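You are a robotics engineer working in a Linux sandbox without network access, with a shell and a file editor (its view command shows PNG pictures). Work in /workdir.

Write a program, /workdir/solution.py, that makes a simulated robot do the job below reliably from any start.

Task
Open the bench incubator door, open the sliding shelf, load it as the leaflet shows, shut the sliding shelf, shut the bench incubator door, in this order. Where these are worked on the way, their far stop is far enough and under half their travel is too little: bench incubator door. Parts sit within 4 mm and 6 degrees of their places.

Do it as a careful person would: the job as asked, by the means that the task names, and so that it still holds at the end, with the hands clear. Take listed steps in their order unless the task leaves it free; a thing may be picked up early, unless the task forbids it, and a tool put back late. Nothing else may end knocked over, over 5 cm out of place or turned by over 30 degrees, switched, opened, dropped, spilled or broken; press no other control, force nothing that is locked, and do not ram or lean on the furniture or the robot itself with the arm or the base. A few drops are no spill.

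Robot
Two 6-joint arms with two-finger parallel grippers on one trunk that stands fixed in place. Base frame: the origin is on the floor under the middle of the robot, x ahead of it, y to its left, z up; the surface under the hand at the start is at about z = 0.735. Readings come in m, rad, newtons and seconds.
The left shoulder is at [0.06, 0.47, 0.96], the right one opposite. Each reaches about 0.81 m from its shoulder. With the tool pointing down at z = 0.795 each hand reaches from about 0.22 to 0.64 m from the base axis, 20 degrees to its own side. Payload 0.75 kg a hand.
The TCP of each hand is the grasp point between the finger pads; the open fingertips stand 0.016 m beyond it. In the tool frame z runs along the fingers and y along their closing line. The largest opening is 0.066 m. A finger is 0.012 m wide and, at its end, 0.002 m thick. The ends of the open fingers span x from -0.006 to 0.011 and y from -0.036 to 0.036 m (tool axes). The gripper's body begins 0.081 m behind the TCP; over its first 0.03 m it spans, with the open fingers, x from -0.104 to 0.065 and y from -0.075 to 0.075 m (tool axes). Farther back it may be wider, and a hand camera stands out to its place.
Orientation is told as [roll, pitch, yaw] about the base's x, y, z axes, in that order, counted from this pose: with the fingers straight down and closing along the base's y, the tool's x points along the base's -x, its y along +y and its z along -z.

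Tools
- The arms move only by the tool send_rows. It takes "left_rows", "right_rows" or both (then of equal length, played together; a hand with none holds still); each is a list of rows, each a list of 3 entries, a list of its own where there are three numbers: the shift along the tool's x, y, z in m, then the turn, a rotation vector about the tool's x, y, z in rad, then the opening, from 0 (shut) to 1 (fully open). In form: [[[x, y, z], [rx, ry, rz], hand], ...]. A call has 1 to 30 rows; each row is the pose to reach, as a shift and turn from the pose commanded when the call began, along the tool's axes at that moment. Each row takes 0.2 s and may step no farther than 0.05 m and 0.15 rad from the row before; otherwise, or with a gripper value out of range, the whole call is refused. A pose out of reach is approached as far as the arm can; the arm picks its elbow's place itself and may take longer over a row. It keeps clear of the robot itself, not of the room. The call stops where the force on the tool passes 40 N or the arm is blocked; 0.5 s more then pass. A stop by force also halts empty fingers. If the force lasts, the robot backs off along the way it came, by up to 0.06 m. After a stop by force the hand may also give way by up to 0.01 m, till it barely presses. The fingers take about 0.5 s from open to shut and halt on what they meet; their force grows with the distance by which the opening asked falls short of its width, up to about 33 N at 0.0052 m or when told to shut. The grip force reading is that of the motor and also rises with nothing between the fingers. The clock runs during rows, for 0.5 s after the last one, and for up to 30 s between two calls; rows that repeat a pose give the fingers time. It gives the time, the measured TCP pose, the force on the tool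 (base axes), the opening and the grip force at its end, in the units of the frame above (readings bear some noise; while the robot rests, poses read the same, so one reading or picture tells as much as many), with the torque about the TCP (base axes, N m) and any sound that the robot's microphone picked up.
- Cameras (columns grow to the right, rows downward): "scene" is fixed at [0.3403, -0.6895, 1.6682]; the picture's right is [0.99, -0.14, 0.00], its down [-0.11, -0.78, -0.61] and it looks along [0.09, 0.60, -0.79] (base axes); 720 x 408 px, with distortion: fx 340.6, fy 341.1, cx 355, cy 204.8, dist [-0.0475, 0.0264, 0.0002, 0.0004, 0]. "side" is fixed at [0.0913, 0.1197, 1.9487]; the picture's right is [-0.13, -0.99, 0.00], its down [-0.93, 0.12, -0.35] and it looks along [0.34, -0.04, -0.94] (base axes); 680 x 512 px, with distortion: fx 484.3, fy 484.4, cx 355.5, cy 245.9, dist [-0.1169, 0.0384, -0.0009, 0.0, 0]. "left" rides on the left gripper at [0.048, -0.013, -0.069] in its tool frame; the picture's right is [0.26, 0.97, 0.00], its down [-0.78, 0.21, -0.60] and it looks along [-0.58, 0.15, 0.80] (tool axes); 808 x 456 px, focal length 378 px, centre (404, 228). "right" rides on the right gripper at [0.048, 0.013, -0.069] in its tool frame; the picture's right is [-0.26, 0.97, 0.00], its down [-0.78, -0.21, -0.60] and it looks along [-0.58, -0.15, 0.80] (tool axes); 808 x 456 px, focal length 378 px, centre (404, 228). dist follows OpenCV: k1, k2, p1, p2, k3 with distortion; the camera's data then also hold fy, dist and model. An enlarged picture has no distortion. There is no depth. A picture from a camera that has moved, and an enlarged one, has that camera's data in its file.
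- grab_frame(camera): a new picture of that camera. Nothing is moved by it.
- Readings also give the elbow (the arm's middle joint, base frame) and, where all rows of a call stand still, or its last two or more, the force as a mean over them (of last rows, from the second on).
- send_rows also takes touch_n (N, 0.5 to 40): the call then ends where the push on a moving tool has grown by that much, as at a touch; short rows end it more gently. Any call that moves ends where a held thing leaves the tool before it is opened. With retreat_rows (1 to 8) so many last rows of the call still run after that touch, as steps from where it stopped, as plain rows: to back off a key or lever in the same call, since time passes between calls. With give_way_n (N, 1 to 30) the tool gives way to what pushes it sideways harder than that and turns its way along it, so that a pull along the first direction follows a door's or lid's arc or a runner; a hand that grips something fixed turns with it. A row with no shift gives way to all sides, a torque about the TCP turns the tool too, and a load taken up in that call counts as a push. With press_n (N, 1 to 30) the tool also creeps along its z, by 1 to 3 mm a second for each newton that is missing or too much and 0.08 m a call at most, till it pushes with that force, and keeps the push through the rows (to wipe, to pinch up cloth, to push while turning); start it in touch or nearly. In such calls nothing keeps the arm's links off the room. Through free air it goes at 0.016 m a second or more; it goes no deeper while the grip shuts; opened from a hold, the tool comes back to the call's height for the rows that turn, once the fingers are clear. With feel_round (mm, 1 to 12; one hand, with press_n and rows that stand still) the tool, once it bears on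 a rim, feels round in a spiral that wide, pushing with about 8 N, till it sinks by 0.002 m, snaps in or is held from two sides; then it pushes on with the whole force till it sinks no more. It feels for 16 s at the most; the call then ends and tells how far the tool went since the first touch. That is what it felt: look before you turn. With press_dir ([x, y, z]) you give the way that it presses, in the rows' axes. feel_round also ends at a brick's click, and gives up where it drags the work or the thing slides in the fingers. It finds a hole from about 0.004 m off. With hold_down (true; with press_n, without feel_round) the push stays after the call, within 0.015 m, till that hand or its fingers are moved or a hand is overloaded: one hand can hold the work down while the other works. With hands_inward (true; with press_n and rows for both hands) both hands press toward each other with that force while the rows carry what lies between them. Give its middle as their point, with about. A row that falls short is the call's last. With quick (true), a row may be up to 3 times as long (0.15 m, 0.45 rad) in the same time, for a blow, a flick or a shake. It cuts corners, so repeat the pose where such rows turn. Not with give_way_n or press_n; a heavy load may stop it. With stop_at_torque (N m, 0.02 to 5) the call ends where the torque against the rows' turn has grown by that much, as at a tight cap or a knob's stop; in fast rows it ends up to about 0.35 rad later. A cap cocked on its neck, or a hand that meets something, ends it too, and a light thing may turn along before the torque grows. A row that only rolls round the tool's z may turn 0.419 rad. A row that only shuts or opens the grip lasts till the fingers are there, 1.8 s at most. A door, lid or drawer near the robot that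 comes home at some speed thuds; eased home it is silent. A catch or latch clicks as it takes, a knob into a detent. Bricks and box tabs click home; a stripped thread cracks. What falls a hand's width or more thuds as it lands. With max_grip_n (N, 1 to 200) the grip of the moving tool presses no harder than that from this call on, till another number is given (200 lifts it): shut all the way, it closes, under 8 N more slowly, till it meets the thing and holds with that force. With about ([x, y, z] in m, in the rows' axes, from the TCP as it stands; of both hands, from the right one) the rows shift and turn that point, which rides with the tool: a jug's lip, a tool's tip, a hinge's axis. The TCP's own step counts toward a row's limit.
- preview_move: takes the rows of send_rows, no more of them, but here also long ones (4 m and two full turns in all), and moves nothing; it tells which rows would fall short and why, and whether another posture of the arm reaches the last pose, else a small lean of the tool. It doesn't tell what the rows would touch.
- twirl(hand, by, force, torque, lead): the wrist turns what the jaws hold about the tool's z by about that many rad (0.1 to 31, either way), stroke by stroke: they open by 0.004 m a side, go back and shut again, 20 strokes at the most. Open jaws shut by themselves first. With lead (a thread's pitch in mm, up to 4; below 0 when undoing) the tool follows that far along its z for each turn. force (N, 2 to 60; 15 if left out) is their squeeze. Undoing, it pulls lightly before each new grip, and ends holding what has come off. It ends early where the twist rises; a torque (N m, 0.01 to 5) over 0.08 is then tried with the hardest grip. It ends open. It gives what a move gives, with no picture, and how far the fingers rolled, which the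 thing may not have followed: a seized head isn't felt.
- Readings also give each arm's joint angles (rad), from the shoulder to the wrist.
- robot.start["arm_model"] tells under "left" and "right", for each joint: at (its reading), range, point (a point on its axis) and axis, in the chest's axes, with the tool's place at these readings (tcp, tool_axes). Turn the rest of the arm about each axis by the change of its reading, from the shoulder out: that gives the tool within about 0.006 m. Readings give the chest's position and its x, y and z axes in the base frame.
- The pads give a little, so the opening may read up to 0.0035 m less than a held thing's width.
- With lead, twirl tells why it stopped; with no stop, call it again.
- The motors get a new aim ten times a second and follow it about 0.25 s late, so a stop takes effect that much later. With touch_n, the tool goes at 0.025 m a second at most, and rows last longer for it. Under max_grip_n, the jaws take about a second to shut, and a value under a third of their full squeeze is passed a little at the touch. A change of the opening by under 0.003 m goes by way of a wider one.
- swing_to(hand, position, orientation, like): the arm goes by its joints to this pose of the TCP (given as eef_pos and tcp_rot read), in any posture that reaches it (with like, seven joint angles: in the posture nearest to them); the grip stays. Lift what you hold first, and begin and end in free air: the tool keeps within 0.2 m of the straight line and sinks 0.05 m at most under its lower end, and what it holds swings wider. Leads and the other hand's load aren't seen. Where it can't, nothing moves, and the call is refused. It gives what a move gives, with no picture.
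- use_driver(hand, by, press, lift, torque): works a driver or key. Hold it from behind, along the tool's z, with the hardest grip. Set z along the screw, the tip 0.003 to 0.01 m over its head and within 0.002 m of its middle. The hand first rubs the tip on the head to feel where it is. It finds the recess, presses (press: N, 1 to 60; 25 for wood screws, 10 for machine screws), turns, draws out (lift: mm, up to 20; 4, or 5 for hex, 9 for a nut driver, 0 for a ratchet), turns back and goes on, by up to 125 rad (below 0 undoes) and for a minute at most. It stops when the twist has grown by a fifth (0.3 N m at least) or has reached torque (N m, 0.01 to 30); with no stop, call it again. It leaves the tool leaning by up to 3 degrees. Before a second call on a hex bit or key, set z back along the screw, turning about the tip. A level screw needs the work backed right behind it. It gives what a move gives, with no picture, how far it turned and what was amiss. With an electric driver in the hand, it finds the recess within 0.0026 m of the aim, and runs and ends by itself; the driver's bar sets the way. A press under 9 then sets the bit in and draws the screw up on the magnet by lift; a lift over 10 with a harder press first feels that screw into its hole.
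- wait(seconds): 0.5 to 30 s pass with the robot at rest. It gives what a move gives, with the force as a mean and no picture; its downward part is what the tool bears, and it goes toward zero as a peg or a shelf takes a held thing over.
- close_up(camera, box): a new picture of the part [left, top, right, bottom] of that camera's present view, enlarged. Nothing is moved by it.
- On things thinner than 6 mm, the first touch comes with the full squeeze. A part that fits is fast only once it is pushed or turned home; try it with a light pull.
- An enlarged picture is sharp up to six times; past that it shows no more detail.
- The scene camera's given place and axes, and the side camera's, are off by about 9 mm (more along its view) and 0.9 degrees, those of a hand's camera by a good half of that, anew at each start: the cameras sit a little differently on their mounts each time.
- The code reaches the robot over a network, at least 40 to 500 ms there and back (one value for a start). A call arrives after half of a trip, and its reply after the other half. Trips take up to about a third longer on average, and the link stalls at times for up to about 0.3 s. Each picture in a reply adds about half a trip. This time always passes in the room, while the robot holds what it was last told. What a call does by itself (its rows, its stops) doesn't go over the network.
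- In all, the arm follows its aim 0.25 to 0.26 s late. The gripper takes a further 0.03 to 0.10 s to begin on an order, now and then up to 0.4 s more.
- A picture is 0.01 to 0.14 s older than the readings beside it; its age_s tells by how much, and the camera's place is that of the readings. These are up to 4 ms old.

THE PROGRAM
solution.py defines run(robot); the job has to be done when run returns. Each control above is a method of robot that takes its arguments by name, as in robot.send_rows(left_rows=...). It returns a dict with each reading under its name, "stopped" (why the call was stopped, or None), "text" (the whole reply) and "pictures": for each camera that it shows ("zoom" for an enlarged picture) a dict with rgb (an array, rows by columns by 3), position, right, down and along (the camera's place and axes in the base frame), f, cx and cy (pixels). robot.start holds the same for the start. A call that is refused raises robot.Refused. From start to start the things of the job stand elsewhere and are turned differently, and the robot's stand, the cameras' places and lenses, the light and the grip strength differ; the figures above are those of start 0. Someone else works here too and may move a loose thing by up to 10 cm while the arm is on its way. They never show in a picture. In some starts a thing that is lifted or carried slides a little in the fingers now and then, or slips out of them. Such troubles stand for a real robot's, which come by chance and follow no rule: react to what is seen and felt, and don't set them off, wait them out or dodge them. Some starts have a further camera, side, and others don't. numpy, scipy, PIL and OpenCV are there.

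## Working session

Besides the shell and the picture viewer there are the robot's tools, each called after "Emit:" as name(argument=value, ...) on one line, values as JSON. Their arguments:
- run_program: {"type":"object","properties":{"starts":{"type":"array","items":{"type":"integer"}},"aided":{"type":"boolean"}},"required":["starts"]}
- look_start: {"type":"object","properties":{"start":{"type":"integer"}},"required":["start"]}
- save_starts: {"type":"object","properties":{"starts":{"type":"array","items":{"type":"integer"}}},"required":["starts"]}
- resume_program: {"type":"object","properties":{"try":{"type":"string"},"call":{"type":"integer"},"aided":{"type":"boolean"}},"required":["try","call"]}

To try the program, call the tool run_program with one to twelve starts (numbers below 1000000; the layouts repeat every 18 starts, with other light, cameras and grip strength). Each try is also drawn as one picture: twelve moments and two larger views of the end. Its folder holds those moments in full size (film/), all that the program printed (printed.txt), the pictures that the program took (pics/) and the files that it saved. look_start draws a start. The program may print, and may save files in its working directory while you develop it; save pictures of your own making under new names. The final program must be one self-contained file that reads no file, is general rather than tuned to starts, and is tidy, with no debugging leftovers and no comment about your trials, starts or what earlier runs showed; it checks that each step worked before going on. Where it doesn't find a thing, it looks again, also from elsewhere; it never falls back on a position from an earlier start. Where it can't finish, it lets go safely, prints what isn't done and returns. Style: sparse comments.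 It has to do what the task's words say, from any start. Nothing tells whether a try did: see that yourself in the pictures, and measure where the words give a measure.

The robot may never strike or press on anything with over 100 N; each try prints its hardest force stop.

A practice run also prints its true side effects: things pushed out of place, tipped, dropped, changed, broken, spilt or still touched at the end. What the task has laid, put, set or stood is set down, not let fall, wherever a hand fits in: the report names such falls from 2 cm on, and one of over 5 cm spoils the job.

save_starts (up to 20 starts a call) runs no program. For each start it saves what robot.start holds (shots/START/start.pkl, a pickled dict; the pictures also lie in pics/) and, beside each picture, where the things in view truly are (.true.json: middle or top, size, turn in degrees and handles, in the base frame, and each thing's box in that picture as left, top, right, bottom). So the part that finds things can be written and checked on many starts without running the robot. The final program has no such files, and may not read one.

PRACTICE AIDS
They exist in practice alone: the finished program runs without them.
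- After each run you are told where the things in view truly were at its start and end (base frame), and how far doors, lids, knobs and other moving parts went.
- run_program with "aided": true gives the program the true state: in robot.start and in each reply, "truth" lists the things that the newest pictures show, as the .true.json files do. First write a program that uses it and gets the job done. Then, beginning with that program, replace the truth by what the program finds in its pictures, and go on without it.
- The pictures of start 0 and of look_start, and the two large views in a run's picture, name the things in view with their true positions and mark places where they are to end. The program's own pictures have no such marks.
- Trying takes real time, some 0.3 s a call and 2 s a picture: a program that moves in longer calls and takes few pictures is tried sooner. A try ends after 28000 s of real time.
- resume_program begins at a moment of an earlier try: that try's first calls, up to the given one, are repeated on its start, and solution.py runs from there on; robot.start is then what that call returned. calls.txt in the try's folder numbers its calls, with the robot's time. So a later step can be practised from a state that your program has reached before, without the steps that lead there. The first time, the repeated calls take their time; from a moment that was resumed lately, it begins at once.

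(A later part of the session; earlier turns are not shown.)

```bash
cd /workdir; ls; wc -l src/*
```

```text
ed.py
exp
final.sh
lg
mk.sh
mont.py
pics
runs
shots
solution.py
src
start0
tr.py
v
   319 src/a_arm.py
    85 src/b_solid.py
   217 src/c_vision.py
   125 src/d_calib.py
   212 src/e_scene.py
    91 src/f_find.py
   397 src/g_plan.py
   237 src/h_hand.py
   432 src/i_job.py
    79 src/z_dev.py
  2194 total
```

```bash
cd /workdir; cat lg; ls runs 2>/dev/null | tail -30; ls -d */ ; cat final.sh mk.sh; cat exp/x3.py
```

```text
#!/bin/bash
# lg RUNDIR : compact log
grep -v '^  File\|^    [a-z~^]\|^Traceback\|^      *[~^]' /workdir/runs/$1/dbg.txt | sed 's/  */ /g; s/array//g; s/\[ /[/g; s/ \]/]/g'
033_start225
033_start226
033_start227
034_start217
035_start226
036_start226
037_start300
037_start301
037_start302
037_start303
037_start304
037_start305
037_start306
037_start307
037_start308
037_start309
037_start310
037_start311
038_start301
038_start305
038_start306
038_start310
039_start14
039_start218
039_start222
039_start301
039_start305
039_start400
039_start403
039_start404
exp/
pics/
runs/
shots/
src/
start0/
v/
#!/bin/bash
# builds the final solution.py (no dev lines)
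cd /workdir; cat src/[a-y]_*.py | grep -v '# DEV$' > solution.py
python3 -m py_compile solution.py && rm -rf __pycache__
awk 'length>120{print "LONG",NR,length}' solution.py; grep -n 'dbg\|DEV\|os\.\|open(\|pickle\|off(' solution.py | grep -v 'back_off\|reopen\|in_the_open'; wc -l solution.py
#!/bin/bash
# mk.sh [extra.py | 'python line' ...] : builds the development solution
cd /workdir; cat src/*.py > solution.py
for f in "$@"; do if [ -f "$f" ]; then cat "$f" >> solution.py; else echo "$f" >> solution.py; fi; done
python3 -m py_compile solution.py && rm -rf __pycache__


LAST_STEP = 6
def experiment(job, steps):
    n = int(os.getcwd().split('start')[-1]); seat = job.seats[0]; state = {}
    def trial(angle, size, drop):
        bias = size * np.cos(angle * np.pi / 4), size * np.sin(angle * np.pi / 4)
        def step():
            if not state.get((bias, drop)):
                state[bias, drop] = True
                pan = next(t for t in job.bench.things if t.kind is PAN)
                pan.seated = seat.filled = False
                job.left.pick(pan, PAN_PINCH)
                frame = flat(*bias) @ job.left.suited(seat.frame(job.bench))
                job.thread_pan(frame)
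                if drop: raise Retry('forced')
                job.left.insert(frame, seat.depth)
            job.fill(seat)
        return (f'trial {np.round(np.array(bias) * 1e3, 1)} {drop}', step)
    return steps + [trial(n, 0.0027, False), trial(n + 3, 0.0027, False), trial(2 * n + n // 4, 0.0045, True)]
```

```bash
cd /workdir; cat src/h_hand.py src/i_job.py
```

```text
# ---------------------------------------------------------------- handling

HOVER = 0.006
GAZES = np.array([about(2, yaw) @ about(1, lean) @ about(0, roll) @ DOWN for yaw in np.arange(16) * np.pi / 8
                  for lean in (-0.7, -0.35, 0, 0.3, 0.6) for roll in (-0.35, 0, 0.35)])


class Hand(Arm):
    """An arm that knows the bench and handles the things on it."""

    def __init__(self, link, name):
        super().__init__(link, name)
        self.rest = flat(0.27, self.side * 0.45, 1.05) @ pose(DOWN)
        self.bench = self.other = self.thing = self.held = self.grasp = None

    @property
    def load(self):
        return carry(self.held, self.thing.kind.solid) if self.thing else join()

    @property
    def width(self):
        return self.grasp.width if self.thing else self.opening

    @property
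    def world(self):
        return self.bench.solids(self.thing)

    def park(self):
        if norm((self.tool - self.rest)[:3, 3]) > 0.02:
            self.travel(self.rest)

    def travel(self, tool):
        if tool is not self.rest:
            self.other.park()
        self.trim = np.zeros(6)
        up, pace = (tool[2, :3], 0.03) if self.thing else (None, 0.04)
        for leg in Roadmap(self, [self.aimed, self.angles(tool)], self.width, self.world, self.load, up).legs():
            self.follow(leg[1:], pace)

    def clear_of(self, tool, length):
        return way_out(self, tool, self.width, self.world, length, self.load)

    def back_off(self, length):
        self.line(self.clear_of(self.forward(self.aimed), length), 0.012)

    def views(self, points, without=None, distances=(0.17, 0.22, 0.28)):
        """Pictures of these points, each from another side."""
        sight = carry(self.mount, np.outer(distances, unit(np.array([0, -0.3, 1]))))
        tools = np.concatenate([pose(GAZES, points.mean(0) - GAZES @ reach) for reach in sight])
        tools = tools[hazard(self, tools, SPAN, self.world, roomy=0.03) < 1]
        blockers, sights = self.bench.solids(without), (tools @ self.mount)[:, :3, 3] - points.mean(0)
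        shown = np.array([copy.copy(self.open_shot).stand(tool).shows(points, blockers).mean() for tool in tools])
        merit = shown + 0.7 * unit(sights)[:, 2] - norm(sights) + RANDOM.normal(0, 0.02, len(tools))
        while (shown > 0.15).any():
            effort = norm((self.angles(tools) - self.aimed) * LEVERS)
            best = np.argmax(merit - 0.4 * effort + (shown > 0.15) * 100)
            self.travel(tools[best])
            if self.opening < SPAN:
                self.grip(SPAN)
            yield self.watch()
            shown[best] = 0
            merit -= 0.5 * np.exp(-(norm(unit(sights) - unit(sights[best])) / 0.4) ** 2)

    def watch(self):
        """Take a picture, and note which of the things that it should show are gone."""
        shot = self.look()
        blockers = carry(shot.tool, self.load)
        for thing in self.bench.things:
            if thing is not self.thing and not thing.seated and not thing.lost:
                thing.lost = self.bench.misses(thing, shot, blockers)
        return shot

    def find_again(self, thing):
        """Look at a thing where it is believed to be."""
        for shot in itertools.islice(self.views(thing.points, thing), 3):
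            if self.bench.refit(thing, [shot], 0.008):
                return shot
        thing.lost = True
        raise Retry(f"the {thing.kind.name} is not where it was")

    def reach(self, tool, tolerance=0.002):
        self.line(tool, 0.012)
        for _ in range(3):
            dbg('      reach', (self.tool - tool)[:3, 3] * 1e3)  # DEV
            if norm((self.tool - tool)[:3, 3]) < tolerance:
                return
            self.correct()
        if norm((self.tool - tool)[:3, 3]) > 0.006:
            raise Retry(f"something is in the way of the {self.name} hand")

    def approach(self, thing, grasp):
        """Bring the open hand close to a thing, and see that it is still there."""
        for _ in range(2):
            shots, kind = [self.find_again(thing)], thing.kind
            costs = hold_costs(kind, [(self, grasp)], thing.frame, self.bench.solids(thing))
            thing.frame, self.opening = thing.frame @ kind.turns[costs.argmin()], grasp.wide
            self.travel(self.clear_of(grasp.on(thing.frame), 0.035))
            shots.append(self.watch())
            if thing.lost:
                raise Retry(f"the {kind.name} has moved")
            if self.bench.fit(thing, shots[1:], 0.003).support > POOR_FIT + 0.05:
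                break
        self.bench.refit(thing, shots, 0.003)

    def pick(self, thing, grasp):
        self.approach(thing, grasp)
        kind, world = thing.kind, self.bench.solids(thing)
        thing.lost = True
        self.reach(grasp.on(thing.frame))
        self.grip(0)
        dbg('    gripped', kind.name, self.gap, grasp.width)  # DEV
        if not grasp.holds(self.gap):
            self.grip(grasp.wide)
            raise Retry(f"the grip missed the {kind.name}")
        slip = inverse(self.tool) @ thing.frame @ grasp.tool
        self.held = twist(np.r_[slip[:3, 3] * [1, 0, 1], rotvec(slip[:3, :3]) * [0, 1, 0]]) @ inverse(grasp.closed)
        self.thing, self.grasp, thing.lost = thing, grasp, False
        self.trim, self.aimed = np.zeros(6), self.q
        if self.bench.on_shelf(thing):
            self.line(shifted(self.tool, max(depth_of(kind, thing.frame, world) + 0.004, 0.02) * UP), 0.008)
        else:
            self.back_off(0.025)
        self.see_load()

    def see_load(self):
        """Measure how the thing lies between the fingers."""
        if not self.grasp.holds(self.gap):
            raise Retry(f"the {self.thing.kind.name} slipped out")
        shot = self.watch()
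        fit = self.grasp.fit(self.thing.kind, shot, self.held, self.world)
        dbg('    load', self.thing.kind.name, round(fit.support, 2), fit.count, fit.change * 1e3, self.gap, off(self.thing.kind, fit.frame))  # DEV
        if fit.support > GOOD_FIT:
            self.held = inverse(shot.tool) @ fit.frame

    def suited(self, frames):
        """That one of the frames, in any of the load's equal turns, which gives the hand most room."""
        frames = (frames[..., None, :, :] @ self.thing.kind.turns).reshape(-1, 4, 4)
        costs = hazard(self, frames @ inverse(self.held), self.grasp.ajar, self.world)
        return frames[np.argmin(costs + 10 * norm((frames - self.tool)[:, :3, 3]))]

    def bring(self, frame, height):
        """Carry the load to where a short straight move leads to this height above a frame."""
        near = self.clear_of(self.holding_at(frame, height), 0.025)
        self.back_off(0.02)
        self.travel(near)
        self.see_load()

    def holding_at(self, frame, lift=0.0):
        tool = self.grasp.kept(frame @ inverse(self.held), frame[:3, 3])
        q = self.angles(shifted(tool, max(lift, 0) * UP))
        if not self.allows(q, 0.06) or clearance(arm_solids(self, q[None], self.width), self.world)[0] < -0.002:
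            raise Retry(f"the hand has no room to set the {self.thing.kind.name} down as it is held")
        return shifted(tool, lift * UP)

    def above(self, frame):
        return (self.tool - frame @ inverse(self.held))[2, 3]

    def set_down(self, frames, leeway=0.011):
        thing, frame = self.thing, self.suited(frames)
        height = depth_of(thing.kind, frame, self.world) + 0.002
        self.bring(frame, height)
        self.line(self.holding_at(frame, height), 0.008)
        for press in (0.001, 0.003):
            self.line(self.holding_at(frame, -press), 0.005)
            if self.above(frame) < 0.001:
                break
        dbg('    down', self.above(frame) * 1e3)  # DEV
        if self.above(frame) > leeway:
            raise Retry(f"the {thing.kind.name} met something on its way down")
        if frame[2, 3] < TABLE + 0.04:
            self.held = inverse(self.tool) @ shifted(self.tool @ self.held, -self.above(frame) * UP)
        self.release(self.grasp.wide, 0.035)
        thing.frame[:3, :3] = about(2, yaw_of(thing.frame @ inverse(frame))) @ frame[:3, :3]

    def highest(self, frame, held):
        self.see_load()
        dbg('    highest', (self.tool @ self.held - frame)[:3, 3] * 1e3, carry(self.tool @ self.held - frame, self.thing.kind.solid)[0, :4, 2] * 1e3, 1e3 * self.grasp.height(self.thing.kind.solid, self.tool, self.held, held, frame), self.force, moving())  # DEV
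        return self.grasp.height(self.thing.kind.solid, self.tool, self.held, held, frame)

    def insert(self, middle, depth):
        """Lower the load, which is just above its seat, between guides of this depth."""
        mouth = max(depth - 0.003, 0.6 * depth)
        for x, y in ((0, 0), (0, 0), (-1, 0), (1, 0), (0, 1), (0, -1)):
            frame = flat(0.0014 * x, 0.0014 * y) @ middle
            self.reach(self.holding_at(frame, depth + HOVER), 0.003)
            self.see_load()
            if norm(rotvec((inverse(self.tool) @ self.holding_at(frame))[:3, :3])) > 0.03:
                self.reach(self.holding_at(frame, depth + HOVER), 0.003)
            held = self.held
            self.aim(self.holding_at(frame, depth - 0.001), held[:3, 3])
            self.dip(self.holding_at(frame, max(depth - 0.01, -0.003))[2, 3])
            height = self.highest(frame, held)
            if height > mouth and depth < 0.008:
                self.stir()
                height = self.highest(frame, held)
            if 0.0025 < height < mouth:
                self.line(self.holding_at(frame, -0.002), 0.008)
                height = self.highest(frame, held)
            if height < np.clip(mouth, 0.0036, 0.004 + 0.1 * depth):
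                return self.release(self.grasp.ajar, 0.035 + depth)
        raise Retry(f"the {self.thing.kind.name} does not go into its place")

    def release(self, opening, length):
        self.relax()
        if self.thing:
            self.thing.frame, self.thing = self.tool @ self.held, None
        self.grip(opening)
        self.back_off(length)

    def recover(self):
        """Get clear after a mishap, and set down what is still in the hand."""
        self.trim = np.zeros(6)
        self.relax()
        if self.thing and not self.grasp.holds(self.gap):
            self.thing.lost = True
            self.release(self.grasp.ajar, 0.03)
        elif self.thing and self.grasp is PAN_PINCH:
            self.thing.lost = True
            self.let_go()
        elif self.thing:
            self.back_off(0.03)
            self.see_load()
            kind = self.thing.kind
            lie = max(kind.lies, key=lambda lie: from_above(kind, lie, inverse(self.held)))
            self.set_down(free_spots(kind, join(self.world, carry(self.tool, self.load)), lie, self.bench.tray), 0.022)
        elif clearance(arm_solids(self, self.q[None], self.width), self.world)[0] < ROOMY:
            self.back_off(0.035)

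    def let_go(self):
        """Lower the load where it is, till something bears it, and release it."""
        if self.thing:
            with contextlib.suppress(Retry):
                while (self.tool - self.forward(self.aimed))[2, 3] < 0.005:
                    self.line(shifted(self.forward(self.aimed), -0.004 * UP))
            self.release(self.grasp.ajar, 0.04)


# ---------------------------------------------------------------- the job

SURVEY = ((0.33, 0.99, 1.2, 0.15), (0.29, 1.04, 0.1, -0.4), (0.26, 0.95, -0.4, 0.0),
          (0.37, 1.04, -1.4, -0.15), (0.42, 1.05, -2.7, 0.15))
DOOR_HOLD = flat(-0.047, 0.31, 0.179) @ pose(DOWN) @ flat(-PAD)
SHELF_HOLD = flat(-0.108, 0.031, 0.0245) @ pose(about(1, -0.9) @ DOWN) @ flat(-PAD, 0, -0.008)
RELAY_AREA = block((-310, -150), (-170, 200), (0, 16))
SEARCH_PLACES = np.array(list(itertools.product((0.3, 0.48), np.arange(-0.5, 0.6, 0.18))))


def take_stock(shots):
    cabinet = find_cabinet(shots)
    if cabinet is None:
        raise Retry("the incubator was not found")
    bench = Bench(cabinet)
    for kind, count in STOCK.items():
        fits = spot(kind, shots, TABLE + kind.raised, bench.furniture(), most=count + 1)
        fits.sort(key=lambda fit: -fit.support)
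        dbg('found', kind.name, [(round(float(f.score), 2), round(float(f.support), 2)) for f in fits])  # DEV
        if len(fits) < count or fits[count - 1].support < GOOD_FIT:
            raise Retry(f"not every {kind.name} was found")
        bench.things += [Thing(kind, fit.frame) for fit in fits[:count]]
    return bench


class Job:
    def __init__(self, robot):
        link = Link(robot)
        self.hands = self.left, self.right = Hand(link, "left"), Hand(link, "right")
        self.left.other, self.right.other = self.right, self.left
        self.bench, self.seats = None, leaflet()
        self.sweep_rows = itertools.cycle(np.add.outer([0.01, -0.06, -0.025], 0.14 * np.arange(4)))
        self.loader, self.drawn = self.left, SHELF_ENOUGH

    def sweep(self):
        """Pictures from all over the bench, each time from other places."""
        shots, rows = [], next(self.sweep_rows)
        self.right.follow(self.right.angles(self.right.rest), 0.045)
        for hand in self.hands:
            for row, y in enumerate(rows):
                for x, z, yaw, lean in SURVEY[::(-1) ** (row + 1)]:
                    q = hand.angles(flat(x, hand.side * y, z, hand.side * (yaw + 0.2 * row - 0.3))
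                                    @ pose(about(1, lean) @ DOWN))
                    if hand.allows(q, 0.04):
                        hand.follow(q, 0.045)
                        shots.append(hand.look())
            hand.follow(hand.angles(hand.rest), 0.045)
        return shots

    def survey(self):
        shots = self.sweep()
        calibration = Calibration(self.hands, shots)
        bench = take_stock(shots)
        calibration.level([(thing.kind.edges, thing.frame, TABLE + thing.kind.raised) for thing in bench.things],
                          bench.furniture())
        bench = take_stock(shots)
        flasks = join(*[thing.solid for thing in bench.things if thing.kind.raised]).reshape(-1, 3) * 1000
        bench.tray = block(*np.c_[flasks.min(0) - 20, flasks.max(0) + 20][:2], (0, flasks[:, 2].min()))
        self.bench = self.left.bench = self.right.bench = bench

    def swing_door(self, hand, angles):
        """Lead the door by its handle through these angles, till it stays behind or its catch has taken."""
        bench = self.bench
        hand.opening = 0.036
        hold = bench.door_at(bench.angle) @ DOOR_HOLD
        hand.travel(shifted(hold, 0.06 * UP))
        hand.reach(hold)
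        hand.grip(0)
        start, clicks = bench.angle - bench.bearing(hand.tool), hand.link.clicks
        try:
            if not 0.008 < hand.gap < 0.015:
                raise Retry("the grip missed the door's handle")
            for before, angle in itertools.pairwise([bench.angle, *angles]):
                arc = [bench.door_at(step) @ DOOR_HOLD for step in np.linspace(before, angle, 12)[1:]]
< truncated lines 314-355 >
...       if self.bench.angle > DOOR_SHUT:
            raise Retry("the door is not shut")

    def slide_shelf(self, places):
        """Lead the shelf by its handle through these places, till it meets a stop. Tells whether it did."""
        bench, hand = self.bench, self.left
        self.hand_shelf_to(hand)
        hand.opening = 0.03
        hold = bench.deck @ SHELF_HOLD
        hand.travel(hold @ flat(z=-0.05))
        hand.reach(hold)
        hand.grip(0)
        start, forces, lags = hand.tool[0, 3], [], []
        try:
            if not 0.005 < hand.gap < 0.013:
                raise Retry("the grip missed the shelf's handle")
            for place in places:
                hand.line(bench.deck @ flat(bench.out - place) @ SHELF_HOLD, 0.008)
                forces.append(hand.force)
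                lags.append(hand.tool[0, 3] + place)
                dbg('   shelf', place, bench.out + start - hand.tool[0, 3], hand.force)  # DEV
                rises = norm(forces[-2:] - forces[0])
                if rises[-1] > 8.5 and (rises[0] > 5 or abs(lags[-1] - lags[0]) > 0.002):
                    return True
            return False
        finally:
            bench.slide(bench.deck @ flat(hand.tool[0, 3] - start))
            hand.release(0.03, 0.045)
            self.see_shelf()

    def see_shelf(self):
        bench, spread = self.bench, [0.012, 0.005, 0.004, 0, 0, 0.012]
        if bench.out < 0.05:
            return
        shots = list(itertools.islice(self.loader.views(carry(bench.deck, SHELF_EDGES[::20, 0] + 0.002 * UP)), 3))
        if not bench.refit_shelf(shots, spread):
            bench.refit_shelf(shots, spread, np.arange(-0.016, bench.out + 0.008, 0.016))

    def hand_shelf_to(self, hand):
        """The arms differ by a few millimetres, so the one that works at the shelf measures it itself."""
        if hand is not self.loader:
            self.loader = hand
            self.see_shelf()

    def open_shelf(self):
        for enough in (SHELF_ENOUGH, SHELF_ENOUGH - 0.008):
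            self.slide_shelf(SHELF_OUT + np.array([-0.008, -0.003, 0.001]))
            if self.bench.out > enough:
                self.drawn = self.bench.out
                return
        raise Retry("the shelf is not out far enough")

    def shut_shelf(self):
        """A stop is only felt after a run-up. One that comes a little early is tried again."""
        for enough in (0.0025, 0.006):
            if self.bench.out < 0.015:
                self.slide_shelf([0.02])
            if self.slide_shelf(np.arange(0.007, -0.02, -0.001)) and self.bench.out < enough:
                return
        raise Retry("the shelf is not shut")

    def loose(self, *kinds):
        return [thing for kind in kinds for thing in self.bench.things if thing.kind is kind and not thing.seated]

    def carry_out(self, move):
        say(move)  # DEV
        if move.cost > TOUCHING:
            raise Retry(f"there is no way to move the {move.thing.kind.name}")
        if move.spot is None or move.spot[2, 3] > TABLE + 0.04:
            self.hand_shelf_to(move.arm)
        move.arm.pick(move.thing, move.grasp)
        if move.spot is not None:
            move.arm.set_down(move.spot)
            self.seek_lost()

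    def goal_of(self, thing, bench):
        return next(seat for seat in self.seats if seat.kind is thing.kind and not seat.filled).goal(bench)

    def make_room(self):
        """Move aside what the open door and shelf would cover, unless that is easier once the door is open."""
        bench, later = self.bench, self.bench.opened(SHELF_OUT)
        keep_clear = join(later.fittings(), carry(bench.cabinet, RELAY_AREA))
        self.tidy()
        for thing in [thing for thing in self.loose(*STOCK) if not bench.on_shelf(thing)] * 2:
            goal = self.goal_of(thing, later)
            if (in_the_open(thing.kind, thing.frame[None], keep_clear)[0]
                    and (thing.kind.raised or Router(self.hands, thing, goal, later, later).here.min() < 40)):
                continue
            move, put_off = (Router(self.hands, thing, goal, now, later, keep_clear).relay()
                             for now in (bench, bench.opened(0)))
            if move.cost < min(TOUCHING, put_off.cost + 20):
                self.carry_out(move)
            elif put_off.cost < TOUCHING:
                keep_clear = join(keep_clear, carry(put_off.spot, thing.kind.solid))

    def next_move(self, seat):
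        """The best carry toward filling a seat. What lies astray on the shelf is dealt with first."""
        bench = self.bench
        astray = [thing for thing in self.loose(*STOCK) if bench.on_shelf(thing)]
        for thing in astray:
            if thing.kind is not seat.kind:
                return Router(self.hands, thing, self.goal_of(thing, bench), bench, bench).relay()
        if astray and seat.kind is PAN:
            return Move(0, astray[0], (self.left, PAN_PINCH))
        routers = [Router(self.hands, thing, seat.goal(bench), bench, bench)
                   for thing in astray or self.loose(seat.kind)]
        move = min((router.direct() for router in routers), key=lambda move: move.cost)
        if seat.kind is PAN:
            move.spot = seat.goal(bench)
        if move.cost > min(TOUCHING, routers[0].there.min() + 40):
            move = min([move] + [router.relay() for router in routers], key=lambda move: move.cost)
        return move

    def uncover(self, thing):
        """Take away what keeps the hands from a thing: shelf, door, or else its nearest neighbour."""
        bench = self.bench
        ways = ((0.055, DOOR_OPEN), (0.055, self.halfway()), (0.025, 0.3))
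        costs = [Router(self.hands, thing, thing.frame, bench.opened(*way), bench).here.min() for way in ways]
        dbg('   UNCOVER', thing.kind.name, costs)  # DEV
        if min(costs) < TOUCHING:
            out, angle = ways[np.argmin(costs + np.array([0, 30, 60]))]
            self.slide_shelf([out])
            if angle < DOOR_OPEN:
                self.bring_door([angle])
        elif not self.move_neighbour(thing):
            raise Mishap(f"no hand can get at the {thing.kind.name}")

    def move_neighbour(self, thing):
        """Take the nearest loose thing well away from this one. Tells whether there was any."""
        bench, later = self.bench, self.bench.opened(SHELF_OUT)
        around = carry(flat(*thing.frame[:2, 3], TABLE), block((-110, 110), (-110, 110), (0, 50)))
        neighbours = [other for other in self.loose(*STOCK)
                      if other is not thing and not other.lost and clearance(other.solid[None], around)[0] < 0]
        for other in sorted(neighbours, key=lambda other: clearance(other.solid[None], thing.solid, 0.2)[0]):
            move = Router(self.hands, other, self.goal_of(other, later), bench, later, around).relay()
            if move.cost < TOUCHING:
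                self.carry_out(move)
                return True
        return False

    def tidy(self):
        """Find what is lost, and stand up what has fallen over."""
        for _ in range(8):
            self.seek_lost()
            thing = next((thing for thing in self.bench.things if thing.fallen), None)
            if thing is None:
                return
            move = Router(self.hands, thing, self.goal_of(thing, self.bench), self.bench, self.bench).righting()
            if move.cost > TOUCHING:
                self.uncover(thing)
            else:
                self.carry_out(move)
        raise Mishap(f"the {thing.kind.name} cannot be stood up again")

    def reopen(self):
        self.tidy()
        if self.bench.angle < DOOR_ENOUGH:
            self.make_room()
            self.open_door()
        if self.bench.out < self.drawn - 0.007:
            self.make_room()
            self.open_shelf()

    def fill(self, seat):
        for _ in range(10):
            self.reopen()
            if self.check(seat):
                return
            self.reopen()
            move = self.next_move(seat)
            if move.cost > TOUCHING and not self.bench.on_shelf(move.thing):
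                self.uncover(move.thing)
                continue
            self.carry_out(move)
            if move.spot is None:
                hand, frame = move.arm, move.arm.suited(seat.frame(self.bench))
                if seat.kind is PAN:
                    self.thread_pan(frame)
                else:
                    hand.bring(frame, seat.depth + HOVER)
                hand.insert(frame, seat.depth)
        raise Mishap(f"the {seat.kind.name} does not get into its place")

    def review(self):
        """The wells are shallow, so the dishes are looked at once more when everything is loaded."""
        for seat in self.seats:
            if seat.kind is DISH:
                self.fill(seat)

    def thread_pan(self, frame):
        """Take the pinched pan, just above the guides, behind the posts to its seat."""
        hand, deck = self.left, self.bench.deck
        start = flat(*hand.thing.frame[:2, 3], deck[2, 3], yaw_of(hand.thing.frame))
        for stop in [start, *[stop for stop in deck @ PAN_WAY[1:] if stop[1, 3] < start[1, 3] + 0.03], frame]:
            for _ in range(3):
                hand.reach(hand.holding_at(stop, 0.019), 0.003)
                hand.see_load()
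                if carry(hand.tool, hand.load)[..., 2].min() > deck[2, 3] + 0.014:
                    break
            else:
                raise Retry("the pan hangs too low")

    def check(self, seat):
        """Look whether the thing that is at a seat sits in it."""
        bench = self.bench
        for thing in bench.things:
            if thing.kind is seat.kind and norm((thing.frame - seat.frame(bench))[:3, 3]) < 0.012:
                views, shots = self.loader.views(thing.points, thing), []
                for _ in range(2):
                    shots += itertools.islice(views, 2)
                    bench.refit_shelf(shots, [0.006, 0, 0.004, 0, 0, 0])
                    fit = thing.kind.fit_leaning(thing.frame, shots, bench.solids(thing))
                    dbg('    check', round(fit.support, 2), fit.count, fit.change * 1e3)  # DEV
                    thing.lost = fit.support < POOR_FIT
                    if not thing.lost:
                        thing.frame = shifted(fit.frame, -bench.seen_high * UP)
                    if seat.takes(thing, bench):
                        return True
        return False

    def seek_lost(self):
        for thing in self.bench.things * 2:
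            if thing.lost:
                self.seek(thing)

    def sight(self, thing, place):
        """Fits of a thing around a place, the best first. It has to rest on something, and not inside it."""
        bench, kind = self.bench, thing.kind
        others = join(*[other.solid for other in bench.things if not other.lost])
        blockers, taken = join(bench.furniture(), others), join(bench.fittings(), others)
        hand = self.left if place[1] > bench.cabinet[1, 3] - 0.12 else self.right
        points = np.c_[circle(0.05, *place, 12), np.full(12, TABLE + 0.03)]
        shots = list(itertools.islice(hand.views(np.vstack([points, points + 0.07 * UP]), thing, (0.24, 0.3)), 4))
        for shot, other in itertools.product(shots, bench.things):
            if other.kind is kind and not other.lost and shot.shows(other.points).any():
                shot.blank(other.points)
        fits = [fit for fit in sightings(kind, shots, blockers, place + [[-0.16], [0.16]])
                if fit.support > GOOD_FIT and fit.count > 80
                and clearance(carry(fit.frame, kind.solid)[None], taken)[0] > -0.005
                and clearance(carry(fit.frame, kind.solid)[None] - 0.01 * UP, blockers)[0] < 0]
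        dbg('   SEEK', kind.name, place * 1e3, len(shots), [(f.frame[:3, 3] * 1e3, round(float(f.support), 2), f.count, off(kind, f.frame)) for f in fits])  # DEV
        return sorted(fits, key=lambda fit: -fit.evidence)

    def seek(self, thing):
        """Look for a thing where it was last, then all over the bench. A faint sighting gets a second look.

        One that does not show may be wedged between others, so these are moved away.
        """
        last, fits = thing.frame[:2, 3], []
        for _ in range(2):
            for place in [last, *sorted(SEARCH_PLACES, key=lambda place: norm(place - last))]:
                seen = self.sight(thing, place)
                if seen and seen[0].evidence < SURE:
                    seen = self.sight(thing, seen[0].frame[:2, 3])
                fits += seen
                if seen and seen[0].evidence >= SURE:
                    break
            if fits:
                thing.frame, thing.lost = max(fits, key=lambda fit: fit.evidence).frame, False
                return
            thing.frame = flat(*last, TABLE)
            if self.move_neighbour(thing):
                return
        raise Mishap(f"the {thing.kind.name} cannot be found")

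    def clear_hands(self):
        for hand in self.hands:
            hand.recover()
        for hand in self.hands:
            hand.park()

    def give_up(self):
        if self.bench and self.insist(self.clear_hands):
            for hand in self.hands:
                with contextlib.suppress(Retry):
                    hand.let_go()

    def steps(self):
        return [("looking over the bench", self.survey), ("making room for the door", self.make_room),
                ("opening the door", self.open_door), ("making room for the shelf", self.make_room),
                ("opening the shelf", self.open_shelf),
                *[(f"loading part {number} ({seat.kind.name})", functools.partial(self.fill, seat))
                  for number, seat in enumerate(self.seats, 1)],
                ("checking the dishes", self.review), ("shutting the shelf", self.shut_shelf),
                ("shutting the door", self.shut_door), ("clearing the hands", self.clear_hands)]

    def insist(self, step):
        """Do a step, getting clear and starting afresh after each mishap. Returns the last one if it never works."""
        mishap = None
        for _ in range(10):
            try:
                if mishap and self.bench:
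                    for hand in self.hands:
                        hand.recover()
                    self.see_shelf()
                return step()
            except (Retry, np.linalg.LinAlgError) as latest:
                mishap = latest
                dbg('!!!! RETRY', mishap)  # DEV
            except Mishap as latest:
                return latest
        return mishap


def run(robot):
    job = Job(robot)
    steps = job.steps()
    steps = restore(job, steps)  # DEV
    for number, (name, step) in enumerate(steps):
        checkpoint(job, name)  # DEV
        mishap = job.insist(step)
        if mishap:
            job.give_up()
            print(f"Stopped while {name}: {mishap}. Not done:", ", ".join(name for name, _ in steps[number:]))
            return
```

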